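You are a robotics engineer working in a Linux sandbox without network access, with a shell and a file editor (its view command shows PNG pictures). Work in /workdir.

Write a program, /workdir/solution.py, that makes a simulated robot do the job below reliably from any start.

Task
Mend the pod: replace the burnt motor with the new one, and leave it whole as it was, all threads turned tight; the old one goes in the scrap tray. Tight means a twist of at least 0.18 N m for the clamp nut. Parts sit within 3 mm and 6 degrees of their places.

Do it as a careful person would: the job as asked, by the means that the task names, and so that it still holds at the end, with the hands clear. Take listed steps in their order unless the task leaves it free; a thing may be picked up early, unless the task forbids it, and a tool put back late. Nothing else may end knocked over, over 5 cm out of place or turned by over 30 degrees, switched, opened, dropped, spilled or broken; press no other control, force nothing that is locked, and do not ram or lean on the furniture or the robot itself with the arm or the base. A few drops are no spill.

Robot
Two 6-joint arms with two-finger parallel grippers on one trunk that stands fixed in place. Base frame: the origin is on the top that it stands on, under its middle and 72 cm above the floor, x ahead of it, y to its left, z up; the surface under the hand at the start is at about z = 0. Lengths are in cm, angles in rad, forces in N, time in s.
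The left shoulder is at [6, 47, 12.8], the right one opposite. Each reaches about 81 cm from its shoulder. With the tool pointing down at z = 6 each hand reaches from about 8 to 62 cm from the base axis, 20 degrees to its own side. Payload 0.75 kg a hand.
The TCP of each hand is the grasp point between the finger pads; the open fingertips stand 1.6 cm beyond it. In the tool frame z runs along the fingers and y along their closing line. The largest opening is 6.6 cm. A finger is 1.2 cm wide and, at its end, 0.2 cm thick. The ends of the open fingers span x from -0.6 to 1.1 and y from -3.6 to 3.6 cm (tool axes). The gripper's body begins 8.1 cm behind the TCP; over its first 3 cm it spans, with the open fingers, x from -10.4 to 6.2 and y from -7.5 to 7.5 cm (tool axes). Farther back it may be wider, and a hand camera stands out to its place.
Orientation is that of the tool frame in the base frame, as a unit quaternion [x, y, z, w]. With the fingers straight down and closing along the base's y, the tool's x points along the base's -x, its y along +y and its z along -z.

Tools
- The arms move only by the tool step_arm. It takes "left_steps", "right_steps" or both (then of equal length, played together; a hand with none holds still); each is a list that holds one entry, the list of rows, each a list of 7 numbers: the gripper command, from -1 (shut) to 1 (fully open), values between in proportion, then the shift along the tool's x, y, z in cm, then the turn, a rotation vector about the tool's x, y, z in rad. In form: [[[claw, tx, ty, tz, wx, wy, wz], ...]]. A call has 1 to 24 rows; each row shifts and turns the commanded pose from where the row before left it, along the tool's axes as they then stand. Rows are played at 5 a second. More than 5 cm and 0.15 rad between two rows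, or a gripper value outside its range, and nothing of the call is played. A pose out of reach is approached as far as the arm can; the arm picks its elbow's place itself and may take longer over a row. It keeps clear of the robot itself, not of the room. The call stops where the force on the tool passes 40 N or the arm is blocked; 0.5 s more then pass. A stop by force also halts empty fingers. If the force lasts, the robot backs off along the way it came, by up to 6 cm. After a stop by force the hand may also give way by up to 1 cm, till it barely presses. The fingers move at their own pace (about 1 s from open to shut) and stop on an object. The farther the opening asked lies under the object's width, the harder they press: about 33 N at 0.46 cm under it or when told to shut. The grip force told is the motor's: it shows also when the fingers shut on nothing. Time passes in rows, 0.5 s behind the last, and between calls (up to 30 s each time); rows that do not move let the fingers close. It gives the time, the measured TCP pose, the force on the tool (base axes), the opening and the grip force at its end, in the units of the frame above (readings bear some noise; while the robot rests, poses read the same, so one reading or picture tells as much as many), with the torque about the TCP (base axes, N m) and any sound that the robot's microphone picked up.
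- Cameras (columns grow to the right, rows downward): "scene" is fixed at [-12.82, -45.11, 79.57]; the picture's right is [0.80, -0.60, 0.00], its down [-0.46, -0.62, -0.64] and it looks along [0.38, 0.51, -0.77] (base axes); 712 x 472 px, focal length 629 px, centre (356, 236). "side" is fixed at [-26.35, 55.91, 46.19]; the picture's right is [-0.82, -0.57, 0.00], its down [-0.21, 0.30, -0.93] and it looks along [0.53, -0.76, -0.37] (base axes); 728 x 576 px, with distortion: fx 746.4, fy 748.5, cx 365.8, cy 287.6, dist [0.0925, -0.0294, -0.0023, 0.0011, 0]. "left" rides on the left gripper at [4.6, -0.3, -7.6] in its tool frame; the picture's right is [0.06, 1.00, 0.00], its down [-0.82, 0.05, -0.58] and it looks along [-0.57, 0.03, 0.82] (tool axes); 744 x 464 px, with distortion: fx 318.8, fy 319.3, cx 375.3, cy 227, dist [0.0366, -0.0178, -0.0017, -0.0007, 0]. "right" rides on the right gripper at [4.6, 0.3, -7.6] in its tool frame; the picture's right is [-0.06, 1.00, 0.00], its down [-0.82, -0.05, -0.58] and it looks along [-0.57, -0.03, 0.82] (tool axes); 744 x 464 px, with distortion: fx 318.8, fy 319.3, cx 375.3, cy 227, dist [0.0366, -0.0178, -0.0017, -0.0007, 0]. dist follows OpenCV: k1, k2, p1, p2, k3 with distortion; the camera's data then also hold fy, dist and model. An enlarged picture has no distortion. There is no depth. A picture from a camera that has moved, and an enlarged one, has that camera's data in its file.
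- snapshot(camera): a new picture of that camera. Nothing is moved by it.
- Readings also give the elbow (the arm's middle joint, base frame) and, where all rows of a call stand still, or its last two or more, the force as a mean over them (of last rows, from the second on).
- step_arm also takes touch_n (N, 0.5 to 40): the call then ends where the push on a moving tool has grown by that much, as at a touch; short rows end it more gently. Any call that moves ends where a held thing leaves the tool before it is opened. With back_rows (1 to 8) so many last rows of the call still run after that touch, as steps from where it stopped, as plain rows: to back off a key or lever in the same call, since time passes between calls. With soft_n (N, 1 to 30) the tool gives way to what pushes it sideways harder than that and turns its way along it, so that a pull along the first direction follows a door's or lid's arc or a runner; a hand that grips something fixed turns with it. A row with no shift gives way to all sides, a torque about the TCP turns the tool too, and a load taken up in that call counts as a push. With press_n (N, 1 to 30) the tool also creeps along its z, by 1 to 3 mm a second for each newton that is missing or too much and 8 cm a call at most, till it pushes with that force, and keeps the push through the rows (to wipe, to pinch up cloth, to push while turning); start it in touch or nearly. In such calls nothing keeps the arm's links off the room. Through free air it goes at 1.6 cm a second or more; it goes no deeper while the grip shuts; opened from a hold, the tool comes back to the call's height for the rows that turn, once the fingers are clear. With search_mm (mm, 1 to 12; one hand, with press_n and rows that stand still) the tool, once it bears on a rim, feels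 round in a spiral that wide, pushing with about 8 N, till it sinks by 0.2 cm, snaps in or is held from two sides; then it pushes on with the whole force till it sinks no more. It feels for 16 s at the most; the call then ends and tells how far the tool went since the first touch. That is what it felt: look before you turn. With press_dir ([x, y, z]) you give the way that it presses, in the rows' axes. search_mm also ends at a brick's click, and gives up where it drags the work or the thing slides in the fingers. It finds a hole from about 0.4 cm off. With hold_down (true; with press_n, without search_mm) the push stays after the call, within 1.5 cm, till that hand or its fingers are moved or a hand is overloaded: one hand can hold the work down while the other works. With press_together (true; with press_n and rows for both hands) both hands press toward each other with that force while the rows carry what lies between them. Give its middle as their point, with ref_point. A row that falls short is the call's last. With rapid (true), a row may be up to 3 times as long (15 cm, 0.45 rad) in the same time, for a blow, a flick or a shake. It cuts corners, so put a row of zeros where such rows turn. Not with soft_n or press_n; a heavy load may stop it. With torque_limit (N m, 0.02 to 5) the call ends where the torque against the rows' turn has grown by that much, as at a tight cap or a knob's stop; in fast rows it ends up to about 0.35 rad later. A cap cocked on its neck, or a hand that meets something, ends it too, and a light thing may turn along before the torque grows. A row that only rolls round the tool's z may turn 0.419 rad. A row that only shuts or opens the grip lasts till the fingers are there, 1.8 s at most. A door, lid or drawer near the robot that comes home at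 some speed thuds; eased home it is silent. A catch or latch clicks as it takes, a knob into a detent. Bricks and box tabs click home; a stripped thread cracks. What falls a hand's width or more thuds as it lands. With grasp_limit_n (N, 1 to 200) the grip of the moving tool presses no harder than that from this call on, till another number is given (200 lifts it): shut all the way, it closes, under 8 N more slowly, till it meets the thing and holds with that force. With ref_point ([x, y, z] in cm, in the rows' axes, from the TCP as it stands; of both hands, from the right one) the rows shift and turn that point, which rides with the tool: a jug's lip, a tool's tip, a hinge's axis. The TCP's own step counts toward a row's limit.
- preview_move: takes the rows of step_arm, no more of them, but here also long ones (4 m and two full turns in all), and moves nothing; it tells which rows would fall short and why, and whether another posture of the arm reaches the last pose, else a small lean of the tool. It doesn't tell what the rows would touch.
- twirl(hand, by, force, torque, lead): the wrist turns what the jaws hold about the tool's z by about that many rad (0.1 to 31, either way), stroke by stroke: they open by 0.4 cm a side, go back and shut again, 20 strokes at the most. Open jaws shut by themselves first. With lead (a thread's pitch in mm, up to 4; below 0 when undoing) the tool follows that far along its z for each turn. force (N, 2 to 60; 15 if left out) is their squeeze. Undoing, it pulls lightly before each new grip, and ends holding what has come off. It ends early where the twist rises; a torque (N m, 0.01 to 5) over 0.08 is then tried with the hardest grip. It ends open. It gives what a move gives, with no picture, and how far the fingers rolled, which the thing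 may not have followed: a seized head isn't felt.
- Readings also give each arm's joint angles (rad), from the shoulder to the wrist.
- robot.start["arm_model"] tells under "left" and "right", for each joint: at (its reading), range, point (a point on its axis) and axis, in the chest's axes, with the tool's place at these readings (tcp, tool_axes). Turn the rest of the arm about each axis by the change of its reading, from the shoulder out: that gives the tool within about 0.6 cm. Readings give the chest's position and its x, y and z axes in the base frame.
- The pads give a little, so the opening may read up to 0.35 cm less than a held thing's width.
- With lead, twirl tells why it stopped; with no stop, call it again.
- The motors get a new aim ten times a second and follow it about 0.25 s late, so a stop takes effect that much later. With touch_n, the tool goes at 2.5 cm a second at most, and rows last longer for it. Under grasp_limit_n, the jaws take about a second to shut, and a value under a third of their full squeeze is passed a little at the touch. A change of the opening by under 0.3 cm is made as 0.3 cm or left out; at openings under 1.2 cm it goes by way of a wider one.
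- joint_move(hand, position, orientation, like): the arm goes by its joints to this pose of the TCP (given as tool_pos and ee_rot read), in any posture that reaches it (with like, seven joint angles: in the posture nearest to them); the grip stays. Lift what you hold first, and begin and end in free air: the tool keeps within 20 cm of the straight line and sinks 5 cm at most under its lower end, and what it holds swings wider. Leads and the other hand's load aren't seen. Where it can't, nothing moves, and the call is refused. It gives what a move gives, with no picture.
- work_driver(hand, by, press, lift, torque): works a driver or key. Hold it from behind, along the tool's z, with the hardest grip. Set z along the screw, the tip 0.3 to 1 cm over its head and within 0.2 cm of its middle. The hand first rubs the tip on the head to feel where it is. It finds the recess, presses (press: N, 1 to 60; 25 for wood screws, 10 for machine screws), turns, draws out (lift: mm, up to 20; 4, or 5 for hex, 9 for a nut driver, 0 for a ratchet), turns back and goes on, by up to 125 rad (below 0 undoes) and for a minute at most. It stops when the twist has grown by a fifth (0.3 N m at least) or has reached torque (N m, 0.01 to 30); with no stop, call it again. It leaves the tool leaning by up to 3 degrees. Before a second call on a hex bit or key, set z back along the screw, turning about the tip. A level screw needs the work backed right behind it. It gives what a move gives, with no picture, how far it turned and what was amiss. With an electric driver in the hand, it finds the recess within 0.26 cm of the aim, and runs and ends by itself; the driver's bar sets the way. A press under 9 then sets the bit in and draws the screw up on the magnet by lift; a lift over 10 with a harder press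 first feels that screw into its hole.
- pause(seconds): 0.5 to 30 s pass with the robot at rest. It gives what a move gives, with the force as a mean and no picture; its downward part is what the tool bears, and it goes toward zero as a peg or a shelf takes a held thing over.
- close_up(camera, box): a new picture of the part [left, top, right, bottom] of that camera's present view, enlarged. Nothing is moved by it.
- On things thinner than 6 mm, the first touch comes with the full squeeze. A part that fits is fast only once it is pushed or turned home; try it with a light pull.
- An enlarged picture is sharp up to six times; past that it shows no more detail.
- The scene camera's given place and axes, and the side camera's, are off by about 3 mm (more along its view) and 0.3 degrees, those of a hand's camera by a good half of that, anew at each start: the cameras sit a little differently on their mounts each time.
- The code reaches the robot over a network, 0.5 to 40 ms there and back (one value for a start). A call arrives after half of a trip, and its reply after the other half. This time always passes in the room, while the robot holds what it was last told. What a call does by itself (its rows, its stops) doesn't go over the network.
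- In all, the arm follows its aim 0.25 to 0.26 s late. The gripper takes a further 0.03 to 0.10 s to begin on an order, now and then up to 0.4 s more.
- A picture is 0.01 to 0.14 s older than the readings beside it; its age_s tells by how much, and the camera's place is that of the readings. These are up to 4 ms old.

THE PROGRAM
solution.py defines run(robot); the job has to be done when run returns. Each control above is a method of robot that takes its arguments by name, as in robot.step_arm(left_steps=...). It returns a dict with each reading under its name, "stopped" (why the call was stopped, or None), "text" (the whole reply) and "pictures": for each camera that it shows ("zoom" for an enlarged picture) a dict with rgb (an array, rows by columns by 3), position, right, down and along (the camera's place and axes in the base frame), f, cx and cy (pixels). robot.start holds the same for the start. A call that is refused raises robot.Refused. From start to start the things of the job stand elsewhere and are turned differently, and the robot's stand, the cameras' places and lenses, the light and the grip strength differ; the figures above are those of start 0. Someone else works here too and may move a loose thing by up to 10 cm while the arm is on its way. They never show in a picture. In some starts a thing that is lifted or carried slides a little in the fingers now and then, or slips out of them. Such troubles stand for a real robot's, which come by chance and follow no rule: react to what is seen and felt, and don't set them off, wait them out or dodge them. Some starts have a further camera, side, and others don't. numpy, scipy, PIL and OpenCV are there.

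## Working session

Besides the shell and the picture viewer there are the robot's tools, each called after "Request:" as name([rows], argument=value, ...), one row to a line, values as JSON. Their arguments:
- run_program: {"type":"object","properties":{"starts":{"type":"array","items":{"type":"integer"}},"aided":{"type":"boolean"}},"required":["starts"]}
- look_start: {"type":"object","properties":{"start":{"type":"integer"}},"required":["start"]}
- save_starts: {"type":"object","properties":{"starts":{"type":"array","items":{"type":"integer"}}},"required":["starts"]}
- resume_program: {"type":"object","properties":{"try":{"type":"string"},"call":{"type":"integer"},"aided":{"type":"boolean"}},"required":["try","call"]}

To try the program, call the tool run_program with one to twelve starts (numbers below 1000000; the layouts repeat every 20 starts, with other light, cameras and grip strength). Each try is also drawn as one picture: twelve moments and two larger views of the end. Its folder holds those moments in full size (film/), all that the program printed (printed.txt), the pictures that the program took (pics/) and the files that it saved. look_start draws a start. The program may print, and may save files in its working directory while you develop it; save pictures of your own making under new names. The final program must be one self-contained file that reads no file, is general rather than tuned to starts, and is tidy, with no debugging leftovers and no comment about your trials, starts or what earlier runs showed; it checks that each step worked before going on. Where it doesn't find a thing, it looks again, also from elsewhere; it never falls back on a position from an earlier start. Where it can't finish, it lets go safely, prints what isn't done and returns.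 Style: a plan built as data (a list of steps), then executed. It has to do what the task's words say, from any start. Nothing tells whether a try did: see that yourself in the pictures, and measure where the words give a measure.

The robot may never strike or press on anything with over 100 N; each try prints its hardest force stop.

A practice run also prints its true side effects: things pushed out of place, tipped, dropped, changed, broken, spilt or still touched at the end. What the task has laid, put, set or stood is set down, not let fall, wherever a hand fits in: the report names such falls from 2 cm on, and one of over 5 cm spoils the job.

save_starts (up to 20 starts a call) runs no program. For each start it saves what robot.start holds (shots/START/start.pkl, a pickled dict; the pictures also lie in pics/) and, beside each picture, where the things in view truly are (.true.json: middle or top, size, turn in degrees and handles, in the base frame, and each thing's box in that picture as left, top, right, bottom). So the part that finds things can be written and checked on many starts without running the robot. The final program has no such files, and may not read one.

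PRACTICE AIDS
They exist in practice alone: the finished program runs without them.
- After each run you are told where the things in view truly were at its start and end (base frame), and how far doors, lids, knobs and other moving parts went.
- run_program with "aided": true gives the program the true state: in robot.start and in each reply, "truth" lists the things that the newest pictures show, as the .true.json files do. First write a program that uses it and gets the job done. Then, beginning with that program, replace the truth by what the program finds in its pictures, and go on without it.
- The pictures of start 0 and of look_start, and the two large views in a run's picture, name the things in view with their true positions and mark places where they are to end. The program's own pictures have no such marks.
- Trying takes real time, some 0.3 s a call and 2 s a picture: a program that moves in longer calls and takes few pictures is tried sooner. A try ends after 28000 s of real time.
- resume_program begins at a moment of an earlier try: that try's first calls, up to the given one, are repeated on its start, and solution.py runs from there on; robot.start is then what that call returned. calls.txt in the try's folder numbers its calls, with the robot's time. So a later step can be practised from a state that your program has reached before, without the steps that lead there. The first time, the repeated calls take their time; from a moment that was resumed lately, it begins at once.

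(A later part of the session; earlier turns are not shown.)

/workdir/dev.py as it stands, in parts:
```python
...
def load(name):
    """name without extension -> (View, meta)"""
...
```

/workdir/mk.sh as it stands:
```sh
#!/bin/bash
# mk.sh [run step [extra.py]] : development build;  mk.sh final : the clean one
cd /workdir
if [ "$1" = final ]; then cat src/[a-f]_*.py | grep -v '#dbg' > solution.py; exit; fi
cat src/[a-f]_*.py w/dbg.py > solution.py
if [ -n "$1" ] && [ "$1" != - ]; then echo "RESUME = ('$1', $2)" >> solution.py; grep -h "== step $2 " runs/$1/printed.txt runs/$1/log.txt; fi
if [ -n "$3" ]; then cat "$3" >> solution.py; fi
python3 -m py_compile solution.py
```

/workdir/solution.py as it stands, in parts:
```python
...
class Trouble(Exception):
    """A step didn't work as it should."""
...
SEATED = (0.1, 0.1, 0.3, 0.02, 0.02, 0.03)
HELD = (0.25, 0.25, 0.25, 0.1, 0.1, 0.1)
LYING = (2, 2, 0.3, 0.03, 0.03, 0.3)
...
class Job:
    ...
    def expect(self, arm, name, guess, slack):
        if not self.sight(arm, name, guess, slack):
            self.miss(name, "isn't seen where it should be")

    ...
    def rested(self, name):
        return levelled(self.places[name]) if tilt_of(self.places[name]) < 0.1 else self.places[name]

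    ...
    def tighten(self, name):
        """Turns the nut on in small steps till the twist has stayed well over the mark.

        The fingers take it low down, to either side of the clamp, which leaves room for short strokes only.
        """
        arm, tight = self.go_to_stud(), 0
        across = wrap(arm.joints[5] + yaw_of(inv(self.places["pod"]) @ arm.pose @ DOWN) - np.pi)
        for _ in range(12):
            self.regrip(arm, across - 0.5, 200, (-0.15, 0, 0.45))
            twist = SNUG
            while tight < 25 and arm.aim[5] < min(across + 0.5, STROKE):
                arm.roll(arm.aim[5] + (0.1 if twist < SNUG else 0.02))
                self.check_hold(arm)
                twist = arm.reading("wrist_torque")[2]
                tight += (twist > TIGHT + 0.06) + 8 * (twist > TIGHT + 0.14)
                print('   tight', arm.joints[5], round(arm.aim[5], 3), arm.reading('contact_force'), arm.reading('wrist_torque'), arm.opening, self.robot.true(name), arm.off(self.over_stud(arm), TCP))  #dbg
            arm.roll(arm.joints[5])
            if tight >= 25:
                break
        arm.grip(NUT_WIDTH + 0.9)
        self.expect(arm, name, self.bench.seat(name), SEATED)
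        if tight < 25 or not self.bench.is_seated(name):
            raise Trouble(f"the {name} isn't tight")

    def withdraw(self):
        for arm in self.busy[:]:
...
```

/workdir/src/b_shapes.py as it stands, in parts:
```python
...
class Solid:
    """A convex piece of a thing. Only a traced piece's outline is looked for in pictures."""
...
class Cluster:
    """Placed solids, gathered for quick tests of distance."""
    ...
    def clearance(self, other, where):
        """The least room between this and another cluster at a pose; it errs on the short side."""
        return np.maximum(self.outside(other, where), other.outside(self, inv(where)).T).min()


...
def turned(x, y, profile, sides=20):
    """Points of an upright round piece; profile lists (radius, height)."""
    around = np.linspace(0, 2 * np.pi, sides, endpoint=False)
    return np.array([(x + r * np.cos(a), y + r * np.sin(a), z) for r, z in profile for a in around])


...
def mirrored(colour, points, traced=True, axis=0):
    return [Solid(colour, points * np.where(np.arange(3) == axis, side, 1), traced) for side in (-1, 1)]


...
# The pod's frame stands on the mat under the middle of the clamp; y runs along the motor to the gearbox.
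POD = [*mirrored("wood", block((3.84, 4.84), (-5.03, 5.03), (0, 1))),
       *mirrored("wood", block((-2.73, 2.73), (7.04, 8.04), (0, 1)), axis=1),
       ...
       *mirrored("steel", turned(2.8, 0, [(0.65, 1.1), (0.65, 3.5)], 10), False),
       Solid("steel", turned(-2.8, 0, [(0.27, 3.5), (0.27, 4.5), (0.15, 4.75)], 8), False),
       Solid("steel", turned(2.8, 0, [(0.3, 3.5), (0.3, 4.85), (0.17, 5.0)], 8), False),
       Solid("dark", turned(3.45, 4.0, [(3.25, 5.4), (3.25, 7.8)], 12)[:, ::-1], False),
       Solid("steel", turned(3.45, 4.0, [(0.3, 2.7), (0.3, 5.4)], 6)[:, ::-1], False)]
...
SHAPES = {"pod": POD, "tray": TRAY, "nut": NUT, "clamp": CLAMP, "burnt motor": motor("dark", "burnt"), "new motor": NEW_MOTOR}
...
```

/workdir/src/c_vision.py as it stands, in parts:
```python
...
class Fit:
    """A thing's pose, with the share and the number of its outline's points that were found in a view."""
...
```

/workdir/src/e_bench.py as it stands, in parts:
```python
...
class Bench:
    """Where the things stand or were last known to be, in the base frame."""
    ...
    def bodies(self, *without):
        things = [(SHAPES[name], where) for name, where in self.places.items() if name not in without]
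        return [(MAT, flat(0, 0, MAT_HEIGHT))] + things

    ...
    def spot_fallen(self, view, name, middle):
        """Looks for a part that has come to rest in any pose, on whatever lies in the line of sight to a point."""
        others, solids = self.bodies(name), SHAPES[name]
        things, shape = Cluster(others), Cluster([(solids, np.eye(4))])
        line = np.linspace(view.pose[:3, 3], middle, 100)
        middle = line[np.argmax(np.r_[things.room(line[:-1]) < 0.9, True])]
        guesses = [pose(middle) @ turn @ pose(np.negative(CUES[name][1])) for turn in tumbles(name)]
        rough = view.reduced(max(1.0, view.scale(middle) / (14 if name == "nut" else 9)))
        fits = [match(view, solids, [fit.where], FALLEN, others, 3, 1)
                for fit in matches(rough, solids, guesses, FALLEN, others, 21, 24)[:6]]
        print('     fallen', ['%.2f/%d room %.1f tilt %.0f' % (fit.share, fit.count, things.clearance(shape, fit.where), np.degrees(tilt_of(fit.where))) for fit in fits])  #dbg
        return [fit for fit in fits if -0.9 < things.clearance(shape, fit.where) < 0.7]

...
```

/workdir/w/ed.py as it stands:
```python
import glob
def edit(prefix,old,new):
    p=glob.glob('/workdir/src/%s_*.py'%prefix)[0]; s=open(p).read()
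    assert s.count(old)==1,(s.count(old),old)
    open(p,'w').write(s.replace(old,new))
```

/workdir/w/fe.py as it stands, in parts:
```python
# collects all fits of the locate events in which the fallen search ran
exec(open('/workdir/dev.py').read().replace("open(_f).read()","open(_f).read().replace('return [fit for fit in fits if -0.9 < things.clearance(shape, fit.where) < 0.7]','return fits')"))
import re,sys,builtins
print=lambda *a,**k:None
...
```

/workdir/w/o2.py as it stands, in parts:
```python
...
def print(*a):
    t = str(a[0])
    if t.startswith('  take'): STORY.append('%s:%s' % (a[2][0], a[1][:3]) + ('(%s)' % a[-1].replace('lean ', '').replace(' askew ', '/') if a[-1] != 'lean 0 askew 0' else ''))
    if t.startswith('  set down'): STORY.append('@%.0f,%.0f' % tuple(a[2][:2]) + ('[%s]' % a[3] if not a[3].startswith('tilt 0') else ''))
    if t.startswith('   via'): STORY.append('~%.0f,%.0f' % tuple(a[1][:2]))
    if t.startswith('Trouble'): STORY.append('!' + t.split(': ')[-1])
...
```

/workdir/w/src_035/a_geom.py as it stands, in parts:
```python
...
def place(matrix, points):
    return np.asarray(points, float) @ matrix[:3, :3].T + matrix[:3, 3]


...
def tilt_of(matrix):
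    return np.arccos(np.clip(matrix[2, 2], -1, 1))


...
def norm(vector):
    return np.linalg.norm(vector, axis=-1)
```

```bash
cd /workdir; while [ ! -f w/fe0.pkl ]; do sleep 5; done; cat > w/fe2.py <<'E'
exec(open('/workdir/dev.py').read())
E=pickle.load(open('w/fe0.pkl','rb'))+pickle.load(open('w/fe1.pkl','rb'))
def right(ev,f):
    name=ev['name']; w=f['where']; c=place(w,{'nut':(0,0,.75),'clamp':(0,0,.7)}.get(name,(0,0,1.1)))
    d=norm(c-ev['true']); t=np.degrees(tilt_of(w))
    if name=='clamp': return d<1.0 and abs(t-ev['tilt'])<20
    if name=='nut': return d<1.0 and min(abs(t-ev['tilt']),abs(180-t-ev['tilt']))<20
    return d<1.1
def run(rule,label,show=False):
    ok=0;none=0;bad=[]
    for ev in E:
        sc=[(rule(f),f) for f in ev['fits']]; best=max(sc,key=lambda s:s[0],default=(0,None))
        if best[0]<=0.6: none+=1; bad.append((ev,None)); continue
        if right(ev,best[1]): ok+=1
        else: bad.append((ev,best[1]))
    print(label,'right',ok,'none',none,'wrong',len(E)-ok-none)
    if show:
        for ev,f in bad:
            g=max((x for x in ev['fits'] if right(ev,x)),key=lambda x:x['share']*(x['count']>30),default=None)
            s=lambda f:'-' if f is None else '%s %.2f/%d a%.1f b%.1f t%.0f'%(f['kind'],f['share'],f['count'],f['a'],f['b'],np.degrees(tilt_of(f['where'])))
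            print('  ',ev['run'][5:],ev['pics'][0],ev['name'],ev['true'],ev['tilt'],'| chosen',s(f),'| right',s(g))
base=lambda f:f['share']*(f['count']>30)
run(lambda f:base(f)*(f['kind']!='fall' or -0.9<f['a']<0.7),'now',True)
for lo in (-0.9,-0.7,-0.5): run(lambda f:base(f)*(f['kind']!='fall' or lo<f['b']<0.7),'b>%.1f'%lo)
for k in (0.1,0.2,0.3):
  for c in (0,0.0005,0.001): run(lambda f:(base(f)-k*max(abs(f['b'])-0.25,0)+c*(min(f['count'],110)-80))*(f['kind']!='fall' or -0.9<f['b']<0.7),'pen %.1f c %.4f'%(k,c),k==0.2 and c==0.0005)
r=np.array([max((x for x in ev['fits'] if right(ev,x)),key=base)['b'] for ev in E if any(right(ev,x) for x in ev['fits'])]); print(np.sort(r).round(1))
E
python3 w/fe2.py
```

```text
now right 24 none 0 wrong 5
   036_start342 366 clamp [ 0.  -0.1  4.7] 12.0 | chosen fall 0.87/95 a-0.3 b-0.3 t135 | right fall 0.93/98 a-0.9 b-0.0 t15
   036_start356 378 clamp [-0.   0.   4.3] 0.0 | chosen fall 0.93/93 a-0.9 b-0.9 t179 | right fall 0.91/80 a-0.7 b-0.1 t1
   027_start146 148 clamp [-0.  -0.1  4.7] 12.0 | chosen fall 0.81/84 a-0.6 b-0.3 t146 | right fall 0.95/101 a-1.0 b0.0 t12
   036_start342 167 clamp [  0.9 -12.5   0.7] 0.0 | chosen fall 0.92/85 a-0.8 b-0.8 t149 | right fall 0.88/104 a-0.4 b-0.4 t15
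   036_start342 376 clamp [ 0.  -0.1  4.7] 12.0 | chosen fall 0.87/90 a-0.8 b-0.6 t165 | right fall 1.00/109 a-1.0 b0.0 t10
b>-0.9 right 27 none 0 wrong 2
b>-0.7 right 28 none 0 wrong 1
b>-0.5 right 28 none 0 wrong 1
pen 0.1 c 0.0000 right 28 none 0 wrong 1
pen 0.1 c 0.0005 right 29 none 0 wrong 0
pen 0.1 c 0.0010 right 29 none 0 wrong 0
pen 0.2 c 0.0000 right 29 none 0 wrong 0
pen 0.2 c 0.0005 right 29 none 0 wrong 0
pen 0.2 c 0.0010 right 29 none 0 wrong 0
pen 0.3 c 0.0000 right 29 none 0 wrong 0
pen 0.3 c 0.0005 right 29 none 0 wrong 0
pen 0.3 c 0.0010 right 29 none 0 wrong 0
[-1.3 -0.7 -0.6 -0.5 -0.5 -0.4 -0.4 -0.4 -0.3 -0.3 -0.3 -0.2 -0.2 -0.1 -0.1 -0.  -0.  -0.   0.   0.   0.   0.   0.1  0.1  0.1  0.1  0.2  0.2  0.3]
```

```bash
cd /workdir; python3 - <<'E'
exec(open('/workdir/w/ed.py').read())
edit('b','''       Solid("steel", turned(-2.8, 0, [(0.27, 3.5), (0.27, 4.5), (0.15, 4.75)], 8), False),
       Solid("steel", turned(2.8, 0, [(0.3, 3.5), (0.3, 4.85), (0.17, 5.0)], 8), False),
''','''       *STUDS,
''')
edit('b','''POD = [*mirrored("wood"''','''STUDS = [Solid("steel", turned(-2.8, 0, [(0.27, 3.5), (0.27, 4.5), (0.15, 4.75)], 8), False),
         Solid("steel", turned(2.8, 0, [(0.3, 3.5), (0.3, 4.85), (0.17, 5.0)], 8), False)]
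POD = [*mirrored("wood"''')
edit('e','''on whatever lies in the line of sight to a point."""
''','''on whatever lies in the line of sight to a point.

        A fit counts less where the part would hang in the air or reach into something other than a stud.
        """
''')
edit('e','''        things, shape = Cluster(others), Cluster([(solids, np.eye(4))])
        line =''','''        things = Cluster([([solid for solid in group if solid not in STUDS], where) for group, where in others])
        shape = Cluster([(solids, np.eye(4))])
        line =''')
edit('e','''        return [fit for fit in fits if -0.9 < things.clearance(shape, fit.where) < 0.7]
''','''        rooms = [things.clearance(shape, fit.where) for fit in fits]
        return [Fit(fit.where, fit.share - 0.2 * max(abs(room) - 0.25, 0), fit.count, view)
                for fit, room in zip(fits, rooms) if -0.9 < room < 0.7]
''')
E
cat >> w/fe2.py <<'E'
print('studs only')
for ev in E:
    for f in ev['fits']:
        d=pickle.load(open('%s/p%04d.pkl'%(ev['run'],f['pic']),'rb')); b=Bench(); b.places=dict(d['places'])
        f['c']=Cluster([([s for s in g if s not in STUDS],w) for g,w in b.bodies(ev['name'])]).clearance(Cluster([(SHAPES[ev['name']],np.eye(4))]),b.places['pod']@f['where'])
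run(lambda f:base(f) if f['kind']!='fall' else (base(f)-0.2*max(abs(f['c'])-0.25,0))*(-0.9<f['c']<0.7),'new',True)
E
python3 w/fe2.py | tail -4; grep -n "036_start356" /dev/null; grep -n -A16 "LOCATE clamp" runs/036_start356/log.txt | grep -v "glide\|fallen" | cut -c1-200 | head -50;  grep -n -A16 "LOCATE clamp" runs/027_start146/log.txt | grep -v "glide\|fallen" | cut -c1-200 | head -40
```

```text
pen 0.3 c 0.0010 right 29 none 0 wrong 0
[-1.3 -0.7 -0.6 -0.5 -0.5 -0.4 -0.4 -0.4 -0.3 -0.3 -0.3 -0.2 -0.2 -0.1 -0.1 -0.  -0.  -0.   0.   0.   0.   0.   0.1  0.1  0.1  0.1  0.2  0.2  0.3]
studs only
new right 29 none 0 wrong 0
334:   LOCATE clamp [-0.07 -0.02  4.17] yaw -113 tilt 179 true [-0.   0.   4.3] yaw 1.0 tilt 0
335-  take clamp right width 2.0 cost 6.00 lean 1 askew 179
336-   travel off [0.11 0.14 0.31]
337-   look p381 r 0.91/301 tcp [0.48 0.11 7.99] yaw 0 err [-0.55 -0.73 -0.03] [ 1.63  1.35 -2.8 ] w 2.75
338-   sight clamp 0.81/97 moved [ 0.04 -0.    0.03] [1.04 0.76 0.27] in pod [-0.03 -0.02  4.2 ] [-178.56   -0.87    0.27] | true [-0.   0.   4.3] yaw 1.0 tilt 0
339-   look p384 r 0.87/264 tcp [ 0.33 -0.01  7.09] yaw 0 err [-0.56 -0.72 -0.02] [ 1.35  1.45 -2.92] w 2.75
340-   sight clamp 0.77/103 moved [-0.39 -0.02  0.18] [ 0.33 -4.69 -0.48] in pod [-0.42 -0.04  4.37] [-178.14   -0.21   -7.04] | true [-0.   0.   4.3] yaw 1.0 tilt 0
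346-Trouble: fit the clamp: the clamp leaves the fingers no way down
--
358:   LOCATE clamp [-0.05 -0.02  3.57] yaw 1 tilt 1 true [-0.   0.   4.3] yaw 1.0 tilt 0
359-== step 7 screw the clamp nut on (call 404, 590 s, real 788 s)
360-  take nut right width 2.54 cost 0.00 lean 0 askew 0
361-   travel off [-0.05  0.18  0.04]
362-   look p407 r 0.84/74 tcp [ 8.55 -7.8   5.06] yaw -165 err [-0.68 -0.77 -0.  ] [ 1.54  1.09 -2.59] w 3.35
363-   sight nut 0.99/71 moved [-0.01  0.01  0.02] [0.01 0.22 5.83] in pod [ 8.99 -7.81  0.02] [0.01 0.22 5.66] | true [ 9.1 -7.7  0.8] yaw -3.0 tilt 0
364-   look p409 r 0.76/57 tcp [ 8.66 -7.99  4.77] yaw -159 err [-0.68 -0.77 -0.  ] [ 1.54  1.09 -2.59] w 3.35
365-   sight nut 0.99/72 moved [-0.01 -0.01  0.01] [ 0.09  0.26 -1.32] in pod [ 8.98 -7.82  0.02] [0.11 0.25 4.35] | true [ 9.1 -7.7  0.8] yaw -3.0 tilt 0
373-   settled [0.02 0.02 0.03]
114:   LOCATE clamp [-0.04  0.24  4.94] yaw 1 tilt 146 true [-0.  -0.1  4.7] yaw 0.0 tilt 12
115-Trouble: take the clamp off: no hand can get at the clamp
116-   travel off [0.03 0.02 0.15]
117-   look p151 l 0.88/325 tcp [-0.02  0.22 11.19] yaw -99 err [ 0.59 -0.4   0.12] [-1.06  0.84 -2.37] w 6.55
118-   spot clamp left p152 ['0.00/0', '0.52/36', '0.33/42', '0.12/5', '0.79/62']
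119-   travel off [-0.02  0.01  0.21]
120-   look p155 l 0.96/358 tcp [ 0.02  0.32 11.21] yaw 22 err [ 0.67 -0.35  0.13] [-1.38  1.01 -2.38] w 6.55
121-   spot clamp left p155 ['0.00/0', '0.52/36', '0.33/42', '0.12/5', '0.79/62', '0.59/10', '0.29/29', '0.71/71']
122-   travel off [-0.01  0.02 -0.35]
123-   look p159 l 0.87/286 tcp [-0.16  0.28 10.62] yaw 141 err [ 0.55 -0.29  0.08] [-1.45  0.88 -2.36] w 6.55
124-   spot clamp left p159 ['0.00/0', '0.52/36', '0.33/42', '0.12/5', '0.79/62', '0.59/10', '0.29/29', '0.71/71', '0.00/0', '0.00/0', '0.11/5', '0.70/72']
--
134:   LOCATE clamp [-0.04 -0.01  3.83] yaw 0 tilt 0 true [-0.  -0.1  4.7] yaw 0.0 tilt 12
135-  take clamp left width 2.0 cost 0.00 lean 0 askew 0
136-   travel off [-0.02 -0.11  0.23]
137-   look p163 l 0.88/258 tcp [ 0.43 -0.18  7.97] yaw 0 err [ 0.64 -0.39  0.11] [-1.37  0.96 -2.44] w 2.76
138-   sight clamp 0.66/85 moved [0.01 0.01 0.04] [ 0.47 -0.94  0.35] in pod [-0.02 -0.01  3.87] [ 0.47 -0.94  0.57] | true [-0.  -0.1  4.7] yaw 0.0 tilt 12
139-   look p166 l 0.91/274 tcp [ 0.38 -0.02  8.27] yaw 1 err [ 0.63 -0.38  0.1 ] [-1.36  1.03 -2.37] w 2.76
140-   sight clamp 0.68/86 moved [0.01 0.01 0.  ] [ 0.29 -1.   -0.  ] in pod [-0.02 -0.    3.87] [ 0.28 -1.    0.57] | true [-0.  -0.1  4.7] yaw 0.0 tilt 12
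146-   settled [-0.02 -0.01 -0.01]
147-  set down clamp [10.95 16.02 -0.  ] tilt 0 lean 1
148-   via [12.51 -3.16  3.28]
--
178:   LOCATE clamp [-0.01 -0.    3.9 ] yaw 0 tilt 0 true [-0.  -0.1  4.7] yaw 0.0 tilt 12
179-  take clamp left width 2.0 cost 0.00 lean 0 askew 0
180-   travel off [0.15 0.03 0.19]
181-   look p201 l 0.90/261 tcp [ 0.69 -0.09  7.95] yaw 1 err [ 0.62 -0.36  0.14] [-1.44  0.94 -2.27] w 2.76
182-   sight clamp 0.64/88 moved [ 0.02 -0.    0.07] [ 0.13 -1.21  0.19] in pod [ 0.   -0.01  3.96] [ 0.13 -1.21  0.5 ] | true [-0.  -0.1  4.7] yaw 0.0 tilt 12
183-   look p203 l 0.89/278 tcp [0.34 0.04 8.46] yaw 1 err [ 0.63 -0.31  0.14] [-1.68  1.   -2.27] w 2.76
184-   sight clamp 0.72/89 moved [ 0.02  0.02 -0.12] [ 1.16 -0.92  0.04] in pod [0.02 0.01 3.85] [ 1.15 -0.92  0.54] | true [-0.  -0.1  4.7] yaw 0.0 tilt 12
189-   settled [ 0.03 -0.01 -0.09]
190-  set down clamp [10.95 16.02  0.  ] tilt 0 lean 2
191-   via [12.57 -3.11  3.24]
--
377:   LOCATE clamp [11.07 13.76  0.89] yaw -3 tilt 91 true [11.3 14.4  1. ] yaw -10.0 tilt 90
378-  take clamp left width 1.4 cost 3.00 lean 1 askew 90
379-   travel off [-0.11 -0.1  -0.02]
380-   look p400 l 0.00/0 tcp [10.59 14.44  5.1 ] yaw 177 err [ 0.61 -0.37  0.12] [-0.87  0.23 -2.23] w 2.25
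381-   sight clamp 0.98/119 moved [ 0.09 -0.09  0.1 ] [-0.7   0.4   0.06] in pod [11.16 13.67  0.99] [-91.63   2.14  -1.82] | true [11.3 14.4  1. ] yaw -10.0 tilt 90
382-   look p404 l 0.00/0 tcp [10.81 14.48  5.04] yaw 177 err [ 0.61 -0.37  0.12] [-0.87  0.23 -2.23] w 2.25
```

```bash
cd /workdir; ./mk.sh final; python3 -m py_compile solution.py; python3 w/unused.py; cp solution.py w/final_037.py; cp -r src w/src_037; grep -c "" solution.py; grep -n "dbg\|truth\|open(" solution.py
```

```text
def run
long lines 1 132
1600
```

Request:
run_program(starts=[360,361,362,363,364,365,366,371,374,376,377,378])

```text
start 360: the program ran to its end; ended at 677 s after 533 calls; force stops 0; side effects: none; picture: runs/037_start360/film.png
truly, at the start (base frame, cm): new motor middle [19.9, -24.5, 3.1], turned 0.0 degrees; motor clamp middle [23.7, -6.0, 6.3], turned -90.0 degrees; clamp nut middle [26.5, -6.0, 6.9], turned -90.0 degrees; burnt motor middle [23.7, -6.6, 4.5], turned -90.0 degrees; scrap tray top [23.2, 13.5, 2.4], turned -90.0 degrees; drive pod base middle [25.7, -5.9, 5.4], turned -90.0 degrees; teal work board middle [27.7, -6.0, 1.5], turned -90.0 degrees; scrap tray middle [23.2, 13.5, 3.2], turned -90.0 degrees; pod leaflet middle [54.4, -6.0, 13.3], turned -90.0 degrees
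truly, at the end (base frame, cm): new motor middle [23.7, -6.6, 4.5], turned -91.0 degrees; motor clamp middle [23.7, -6.1, 6.3], turned -91.0 degrees; clamp nut middle [26.5, -6.0, 6.9], turned -132.0 degrees; burnt motor middle [23.2, 13.5, 3.5], turned -89.0 degrees; scrap tray top [23.2, 13.5, 2.4], turned -90.0 degrees; scrap tray middle [23.2, 13.5, 3.2], turned -90.0 degrees; drive pod base middle [25.7, -5.9, 5.4], turned -91.0 degrees; teal work board middle [27.7, -6.0, 1.5], turned -90.0 degrees; pod leaflet middle [54.4, -6.0, 13.3], turned -90.0 degrees
Done.

start 361: the program ran to its end; ended at 758 s after 597 calls; force stops 0; side effects: none; picture: runs/037_start361/film.png
truly, at the start (base frame, cm): new motor middle [29.9, -24.5, 3.1], turned 0.0 degrees; motor clamp middle [33.7, -6.0, 6.3], turned -90.0 degrees; clamp nut middle [36.5, -6.0, 6.9], turned -90.0 degrees; burnt motor middle [33.7, -6.6, 4.5], turned -90.0 degrees; scrap tray top [33.2, 13.5, 2.4], turned -90.0 degrees; scrap tray middle [33.2, 13.5, 3.2], turned -90.0 degrees; drive pod base middle [35.7, -5.9, 5.4], turned -90.0 degrees; teal work board middle [37.7, -6.0, 1.5], turned -90.0 degrees; pod leaflet middle [64.7, -6.3, 13.3], turned -90.0 degrees
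truly, at the end (base frame, cm): new motor middle [33.6, -6.6, 4.5], turned -91.0 degrees; motor clamp middle [33.7, -6.0, 6.3], turned -91.0 degrees; clamp nut middle [36.5, -6.0, 6.9], turned -131.0 degrees; burnt motor middle [33.2, 13.4, 3.5], turned -90.0 degrees; scrap tray top [33.2, 13.5, 2.4], turned -90.0 degrees; scrap tray middle [33.2, 13.5, 3.2], turned -90.0 degrees; drive pod base middle [35.7, -5.9, 5.4], turned -91.0 degrees; teal work board middle [37.7, -6.0, 1.5], turned -90.0 degrees
Done.

start 362: the program ran to its end; ended at 704 s after 544 calls; force stops 0; side effects: none; picture: runs/037_start362/film.png
truly, at the start (base frame, cm): new motor middle [19.9, -19.5, 3.1], turned 0.0 degrees; motor clamp middle [23.7, -1.0, 6.3], turned -90.0 degrees; clamp nut middle [26.5, -1.0, 6.9], turned -90.0 degrees; burnt motor middle [23.7, -1.6, 4.5], turned -90.0 degrees; scrap tray top [23.2, 18.5, 2.4], turned -90.0 degrees; drive pod base middle [25.7, -0.9, 5.4], turned -90.0 degrees; scrap tray middle [23.2, 18.5, 3.2], turned -90.0 degrees; teal work board middle [27.7, -1.0, 1.5], turned -90.0 degrees; pod leaflet middle [54.4, -1.0, 13.3], turned -90.0 degrees
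truly, at the end (base frame, cm): new motor middle [23.7, -1.6, 4.5], turned -90.0 degrees; motor clamp middle [23.7, -1.0, 6.3], turned -90.0 degrees; clamp nut middle [26.5, -1.0, 6.9], turned -130.0 degrees; burnt motor middle [23.2, 18.4, 3.5], turned -91.0 degrees; scrap tray top [23.2, 18.5, 2.4], turned -90.0 degrees; scrap tray middle [23.2, 18.5, 3.2], turned -90.0 degrees; drive pod base middle [25.7, -0.9, 5.4], turned -90.0 degrees; teal work board middle [27.7, -1.0, 1.5], turned -90.0 degrees; pod leaflet middle [54.4, -1.0, 13.3], turned -90.0 degrees
Done.

start 363: the program ran to its end; ended at 739 s after 612 calls; force stops 0; side effects: none; picture: runs/037_start363/film.png
truly, at the start (base frame, cm): new motor middle [19.9, -19.5, 3.1], turned 0.0 degrees; motor clamp middle [23.7, -1.0, 6.3], turned -90.0 degrees; clamp nut middle [26.5, -1.0, 6.9], turned -90.0 degrees; burnt motor middle [23.7, -1.6, 4.5], turned -90.0 degrees; scrap tray top [23.2, 18.5, 2.4], turned -90.0 degrees; drive pod base middle [25.7, -0.9, 5.4], turned -90.0 degrees; scrap tray middle [23.2, 18.5, 3.2], turned -90.0 degrees; teal work board middle [27.7, -1.0, 1.5], turned -90.0 degrees; pod leaflet middle [54.4, -1.0, 13.3], turned -90.0 degrees
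truly, at the end (base frame, cm): new motor middle [23.7, -1.6, 4.5], turned -91.0 degrees; motor clamp middle [23.7, -1.1, 6.3], turned -91.0 degrees; clamp nut middle [26.5, -1.0, 6.9], turned -127.0 degrees; burnt motor middle [23.3, 18.4, 3.5], turned -90.0 degrees; scrap tray top [23.2, 18.5, 2.4], turned -90.0 degrees; scrap tray middle [23.2, 18.5, 3.2], turned -90.0 degrees; drive pod base middle [25.7, -0.9, 5.4], turned -91.0 degrees; teal work board middle [27.7, -1.0, 1.5], turned -90.0 degrees; pod leaflet middle [54.4, -1.0, 13.3], turned -90.0 degrees
Done.

start 364: the program ran to its end; ended at 756 s after 605 calls; force stops 0; side effects: none; picture: runs/037_start364/film.png
truly, at the start (base frame, cm): new motor middle [19.9, -24.5, 3.1], turned 0.0 degrees; motor clamp middle [23.7, -6.0, 6.3], turned -90.0 degrees; clamp nut middle [26.5, -6.0, 6.9], turned -90.0 degrees; burnt motor middle [23.7, -6.6, 4.5], turned -90.0 degrees; scrap tray top [23.2, 13.5, 2.4], turned -90.0 degrees; drive pod base middle [25.7, -5.9, 5.4], turned -90.0 degrees; scrap tray middle [23.2, 13.5, 3.2], turned -90.0 degrees; teal work board middle [27.7, -6.0, 1.5], turned -90.0 degrees; pod leaflet middle [54.4, -6.0, 13.3], turned -90.0 degrees
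truly, at the end (base frame, cm): new motor middle [23.7, -6.6, 4.5], turned -90.0 degrees; motor clamp middle [23.8, -6.0, 6.3], turned -90.0 degrees; clamp nut middle [26.6, -6.0, 6.9], turned -130.0 degrees; burnt motor middle [23.4, 13.4, 3.5], turned -89.0 degrees; scrap tray top [23.2, 13.5, 2.4], turned -90.0 degrees; scrap tray middle [23.2, 13.5, 3.2], turned -90.0 degrees; drive pod base middle [25.8, -5.9, 5.4], turned -90.0 degrees; teal work board middle [27.7, -6.0, 1.5], turned -90.0 degrees; pod leaflet middle [54.4, -6.0, 13.3], turned -90.0 degrees
Trouble: lay the burnt motor in the scrap tray: the burnt motor left the fingers
Done.

start 365: the program ran to its end; ended at 760 s after 598 calls; force stops 0; side effects: none; picture: runs/037_start365/film.png
truly, at the start (base frame, cm): new motor middle [24.9, -14.5, 3.1], turned 0.0 degrees; motor clamp middle [28.7, 4.0, 6.3], turned -90.0 degrees; clamp nut middle [31.5, 4.0, 6.9], turned -90.0 degrees; burnt motor middle [28.7, 3.4, 4.5], turned -90.0 degrees; scrap tray top [28.2, 23.5, 2.4], turned -90.0 degrees; drive pod base middle [30.7, 4.2, 5.4], turned -90.0 degrees; scrap tray middle [28.2, 23.5, 3.2], turned -90.0 degrees; teal work board middle [32.7, 4.0, 1.5], turned -90.0 degrees; pod leaflet middle [59.4, 4.0, 13.3], turned -90.0 degrees
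truly, at the end (base frame, cm): new motor middle [28.7, 3.5, 4.5], turned -90.0 degrees; motor clamp middle [28.6, 4.0, 6.3], turned -90.0 degrees; clamp nut middle [31.5, 4.1, 6.9], turned 174.0 degrees; burnt motor middle [28.3, 23.5, 3.5], turned -90.0 degrees; scrap tray top [28.2, 23.5, 2.4], turned -90.0 degrees; scrap tray middle [28.2, 23.5, 3.2], turned -90.0 degrees; drive pod base middle [30.7, 4.2, 5.4], turned -90.0 degrees; teal work board middle [32.7, 4.0, 1.5], turned -90.0 degrees
Trouble: screw the clamp nut on: the nut isn't seen where it should be
Done.

start 366: the program ran to its end; ended at 757 s after 586 calls; force stops 0; side effects: none; picture: runs/037_start366/film.png
truly, at the start (base frame, cm): new motor middle [24.9, -9.5, 3.1], turned 0.0 degrees; motor clamp middle [28.7, 9.0, 6.3], turned -90.0 degrees; clamp nut middle [31.5, 9.0, 6.9], turned -90.0 degrees; burnt motor middle [28.7, 8.4, 4.5], turned -90.0 degrees; scrap tray top [28.2, 28.5, 2.4], turned -90.0 degrees; scrap tray middle [28.2, 28.5, 3.2], turned -90.0 degrees; drive pod base middle [30.7, 9.2, 5.4], turned -90.0 degrees; teal work board middle [32.7, 9.0, 1.5], turned -90.0 degrees; pod leaflet middle [59.4, 9.0, 13.3], turned -90.0 degrees
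truly, at the end (base frame, cm): new motor middle [28.8, 8.4, 4.5], turned -90.0 degrees; motor clamp middle [28.8, 8.9, 6.3], turned -90.0 degrees; clamp nut middle [31.5, 9.0, 6.9], turned -117.0 degrees; burnt motor middle [28.3, 28.6, 3.5], turned -89.0 degrees; scrap tray top [28.2, 28.5, 2.4], turned -90.0 degrees; scrap tray middle [28.2, 28.5, 3.2], turned -90.0 degrees; drive pod base middle [30.7, 9.1, 5.4], turned -90.0 degrees; teal work board middle [32.7, 9.0, 1.5], turned -90.0 degrees; pod leaflet middle [59.4, 9.0, 13.3], turned -90.0 degrees
Done.

start 371: the program ran to its end; ended at 708 s after 548 calls; force stops 0; side effects: none; picture: runs/037_start371/film.png
truly, at the start (base frame, cm): new motor middle [24.9, -19.5, 3.1], turned 0.0 degrees; motor clamp middle [28.7, -1.0, 6.3], turned -90.0 degrees; clamp nut middle [31.5, -1.0, 6.9], turned -90.0 degrees; burnt motor middle [28.7, -1.6, 4.5], turned -90.0 degrees; scrap tray top [28.2, 18.5, 2.4], turned -90.0 degrees; scrap tray middle [28.2, 18.5, 3.2], turned -90.0 degrees; drive pod base middle [30.7, -0.9, 5.4], turned -90.0 degrees; teal work board middle [32.7, -1.0, 1.5], turned -90.0 degrees; pod leaflet middle [59.4, -1.0, 13.3], turned -90.0 degrees
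truly, at the end (base frame, cm): new motor middle [28.7, -1.6, 4.5], turned -90.0 degrees; motor clamp middle [28.7, -1.1, 6.3], turned -91.0 degrees; clamp nut middle [31.5, -1.0, 6.9], turned -125.0 degrees; burnt motor middle [28.3, 18.4, 3.5], turned -91.0 degrees; scrap tray top [28.2, 18.5, 2.4], turned -90.0 degrees; scrap tray middle [28.2, 18.5, 3.2], turned -90.0 degrees; drive pod base middle [30.7, -0.9, 5.4], turned -90.0 degrees; teal work board middle [32.7, -1.0, 1.5], turned -90.0 degrees
Done.

start 374: the program ran to its end; ended at 671 s after 531 calls; force stops 0; side effects: none; picture: runs/037_start374/film.png
truly, at the start (base frame, cm): new motor middle [19.9, -14.5, 3.1], turned 0.0 degrees; motor clamp middle [23.7, 4.0, 6.3], turned -90.0 degrees; clamp nut middle [26.5, 4.0, 6.9], turned -90.0 degrees; burnt motor middle [23.7, 3.4, 4.5], turned -90.0 degrees; scrap tray top [23.2, 23.5, 2.4], turned -90.0 degrees; drive pod base middle [25.7, 4.1, 5.4], turned -90.0 degrees; scrap tray middle [23.2, 23.5, 3.2], turned -90.0 degrees; teal work board middle [27.7, 4.0, 1.5], turned -90.0 degrees; pod leaflet middle [54.4, 4.0, 13.3], turned -90.0 degrees
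truly, at the end (base frame, cm): new motor middle [23.7, 3.4, 4.5], turned -90.0 degrees; motor clamp middle [23.7, 3.9, 6.3], turned -90.0 degrees; clamp nut middle [26.5, 4.0, 6.9], turned -121.0 degrees; burnt motor middle [23.1, 23.4, 3.5], turned -91.0 degrees; scrap tray top [23.2, 23.5, 2.4], turned -90.0 degrees; scrap tray middle [23.2, 23.5, 3.2], turned -90.0 degrees; drive pod base middle [25.7, 4.1, 5.4], turned -90.0 degrees; teal work board middle [27.7, 4.0, 1.5], turned -90.0 degrees; pod leaflet middle [54.4, 4.0, 13.3], turned -90.0 degrees
Done.

start 376: the program ran to its end; ended at 664 s after 523 calls; force stops 0; side effects: none; picture: runs/037_start376/film.png
truly, at the start (base frame, cm): new motor middle [24.9, -24.5, 3.1], turned 0.0 degrees; motor clamp middle [28.7, -6.0, 6.3], turned -90.0 degrees; clamp nut middle [31.5, -6.0, 6.9], turned -90.0 degrees; burnt motor middle [28.7, -6.6, 4.5], turned -90.0 degrees; scrap tray top [28.2, 13.5, 2.4], turned -90.0 degrees; scrap tray middle [28.2, 13.5, 3.2], turned -90.0 degrees; drive pod base middle [30.7, -5.9, 5.4], turned -90.0 degrees; teal work board middle [32.7, -6.0, 1.5], turned -90.0 degrees; pod leaflet middle [59.4, -6.0, 13.3], turned -90.0 degrees
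truly, at the end (base frame, cm): new motor middle [28.7, -6.6, 4.5], turned -91.0 degrees; motor clamp middle [28.7, -6.1, 6.3], turned -91.0 degrees; clamp nut middle [31.5, -6.1, 6.9], turned -125.0 degrees; burnt motor middle [28.3, 13.5, 3.5], turned -89.0 degrees; scrap tray top [28.2, 13.5, 2.4], turned -90.0 degrees; scrap tray middle [28.2, 13.5, 3.2], turned -90.0 degrees; drive pod base middle [30.7, -5.9, 5.4], turned -90.0 degrees; teal work board middle [32.7, -6.0, 1.5], turned -90.0 degrees; pod leaflet middle [59.4, -6.0, 13.3], turned -90.0 degrees
Trouble: fit the clamp: the clamp isn't seen where it should be
Done.

start 377: the program ran to its end; ended at 768 s after 584 calls; force stops 0; side effects: none; picture: runs/037_start377/film.png
truly, at the start (base frame, cm): new motor middle [29.9, -19.5, 3.1], turned 0.0 degrees; motor clamp middle [33.7, -1.0, 6.3], turned -90.0 degrees; clamp nut middle [36.5, -1.0, 6.9], turned -90.0 degrees; burnt motor middle [33.7, -1.6, 4.5], turned -90.0 degrees; scrap tray top [33.2, 18.5, 2.4], turned -90.0 degrees; scrap tray middle [33.2, 18.5, 3.2], turned -90.0 degrees; drive pod base middle [35.7, -0.8, 5.4], turned -90.0 degrees; teal work board middle [37.7, -1.0, 1.5], turned -90.0 degrees; pod leaflet middle [64.4, -1.0, 13.3], turned -90.0 degrees
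truly, at the end (base frame, cm): new motor middle [33.7, -1.5, 4.5], turned -91.0 degrees; motor clamp middle [33.8, -1.0, 6.3], turned -91.0 degrees; clamp nut middle [36.5, -1.0, 6.9], turned -90.0 degrees; burnt motor middle [33.2, 18.4, 3.5], turned -92.0 degrees; scrap tray top [33.2, 18.5, 2.4], turned -90.0 degrees; scrap tray middle [33.2, 18.5, 3.2], turned -90.0 degrees; drive pod base middle [35.7, -0.9, 5.4], turned -91.0 degrees; teal work board middle [37.7, -1.0, 1.5], turned -90.0 degrees
Trouble: fit the clamp: the clamp left the fingers
Done.

start 378: the program ran to its end; ended at 701 s after 551 calls; force stops 0; side effects: none; picture: runs/037_start378/film.png
truly, at the start (base frame, cm): new motor middle [29.9, -19.5, 3.1], turned 0.0 degrees; motor clamp middle [33.7, -1.0, 6.3], turned -90.0 degrees; clamp nut middle [36.5, -1.0, 6.9], turned -90.0 degrees; burnt motor middle [33.7, -1.6, 4.5], turned -90.0 degrees; scrap tray top [33.2, 18.5, 2.4], turned -90.0 degrees; drive pod base middle [35.7, -0.9, 5.4], turned -90.0 degrees; teal work board middle [37.7, -1.0, 1.5], turned -90.0 degrees; scrap tray middle [33.2, 18.5, 3.2], turned -90.0 degrees; pod leaflet middle [64.4, -1.0, 13.3], turned -90.0 degrees
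truly, at the end (base frame, cm): new motor middle [33.7, -1.6, 4.5], turned -91.0 degrees; motor clamp middle [33.7, -1.0, 6.3], turned -91.0 degrees; clamp nut middle [36.5, -1.0, 6.9], turned -128.0 degrees; burnt motor middle [33.2, 18.5, 3.5], turned -89.0 degrees; scrap tray top [33.2, 18.5, 2.4], turned -90.0 degrees; scrap tray middle [33.2, 18.5, 3.2], turned -90.0 degrees; drive pod base middle [35.7, -0.9, 5.4], turned -91.0 degrees; teal work board middle [37.7, -1.0, 1.5], turned -90.0 degrees
Done.
```

```bash
cd /workdir; ls runs/037_start377; tail -22 runs/037_start377/calls.txt | cut -c1-260; cat runs/037_start377/printed.txt; awk 'length>130{print FNR": "$0}' solution.py; cat w/pics.py
```

```text
calls.txt
film
film.png
pics
printed.txt
solution.py
563 744.7 s step_arm
564 745.5 s step_arm
565 746.2 s step_arm
566 746.9 s step_arm
567 747.6 s step_arm
568 748.4 s step_arm
569 749.1 s step_arm
570 749.8 s step_arm
571 750.5 s step_arm
572 751.3 s step_arm
573 752.0 s step_arm
574 753.1 s step_arm
575 753.2 s snapshot
576 754.6 s step_arm
577 755.6 s step_arm
578 756.5 s step_arm
579 757.4 s step_arm
580 758.4 s step_arm
581 759.1 s step_arm
582 761.2 s step_arm
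583 766.7 s step_arm
584 768.0 s step_arm
Trouble: fit the clamp: the clamp left the fingers
Done.
1282:                 self.expect(arm, name, self.rested(name), SEATED if seated else LYING if tilt_of(self.places[name]) < 0.1 else HELD)
import cv2,numpy as np,sys,glob,json
run=sys.argv[1]; ims=[]
for n in sys.argv[2:]:
    f=glob.glob('runs/%s/pics/%s_*.png'%(run,n.zfill(3)))[0]
    im=cv2.imread(f); d=json.load(open(f[:-3]+'json'))
    im=im[20:300,200:560] if 'zoom' not in f else cv2.resize(im,(360,280))
    im=cv2.resize(im,None,fx=1.1,fy=1.1,interpolation=cv2.INTER_CUBIC)
    cv2.putText(im,'%s %s'%(n,d['position']),(4,18),0,0.5,(0,255,255),1); ims.append(im)
while len(ims)%4: ims.append(ims[0]*0)
cv2.imwrite('w/t.png',np.vstack([np.hstack(ims[i:i+4]) for i in range(0,len(ims),4)]))
```

View /workdir/runs/037_start377/film.png

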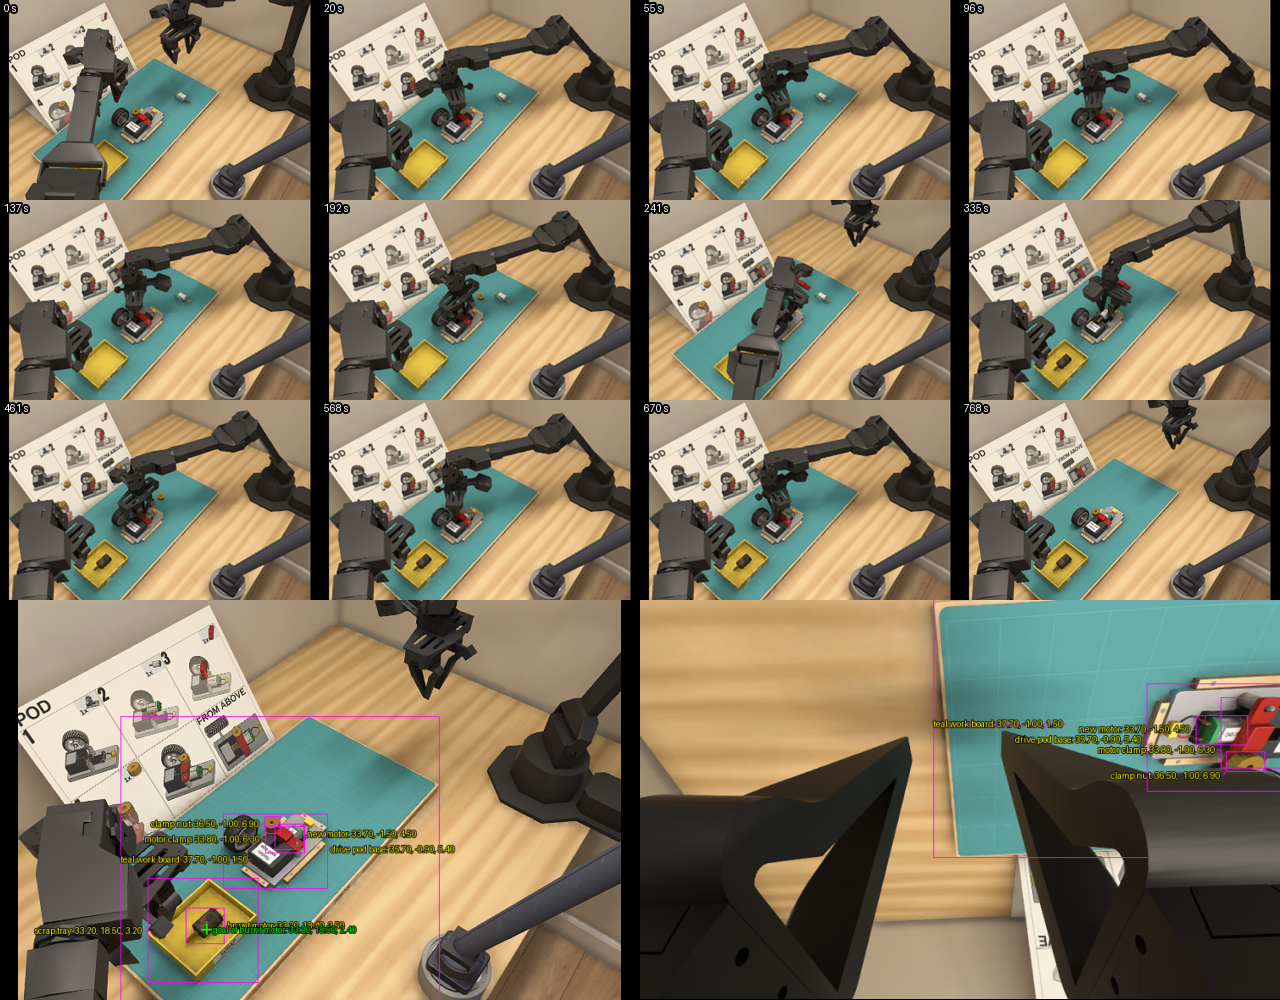

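```bash
cd /workdir; python3 - <<'E'
exec(open('/workdir/w/ed.py').read())
edit('f','''                self.expect(arm, name, self.rested(name), SEATED if seated else LYING if tilt_of(self.places[name]) < 0.1 else HELD)
''','''                slack = SEATED if seated else LYING if tilt_of(self.places[name]) < 0.1 else HELD
                self.expect(arm, name, self.rested(name), slack)
''')
edit('f','''            raise Trouble(f"the {name} isn't tight")
''','''            raise Trouble(f"the {name} isn't tight")
        print(f"The {name} is tightened with {twist:.2f} N m.")
''')
E
./mk.sh final; python3 -m py_compile solution.py; python3 w/unused.py; diff solution.py w/final_037.py; cp solution.py w/final_038.py; cp -r src w/src_038
```

```text
def run
long lines 0 129
1282,1283c1282
<                 slack = SEATED if seated else LYING if tilt_of(self.places[name]) < 0.1 else HELD
<                 self.expect(arm, name, self.rested(name), slack)
---
>                 self.expect(arm, name, self.rested(name), SEATED if seated else LYING if tilt_of(self.places[name]) < 0.1 else HELD)
1561d1559
<         print(f"The {name} is tightened with {twist:.2f} N m.")
```

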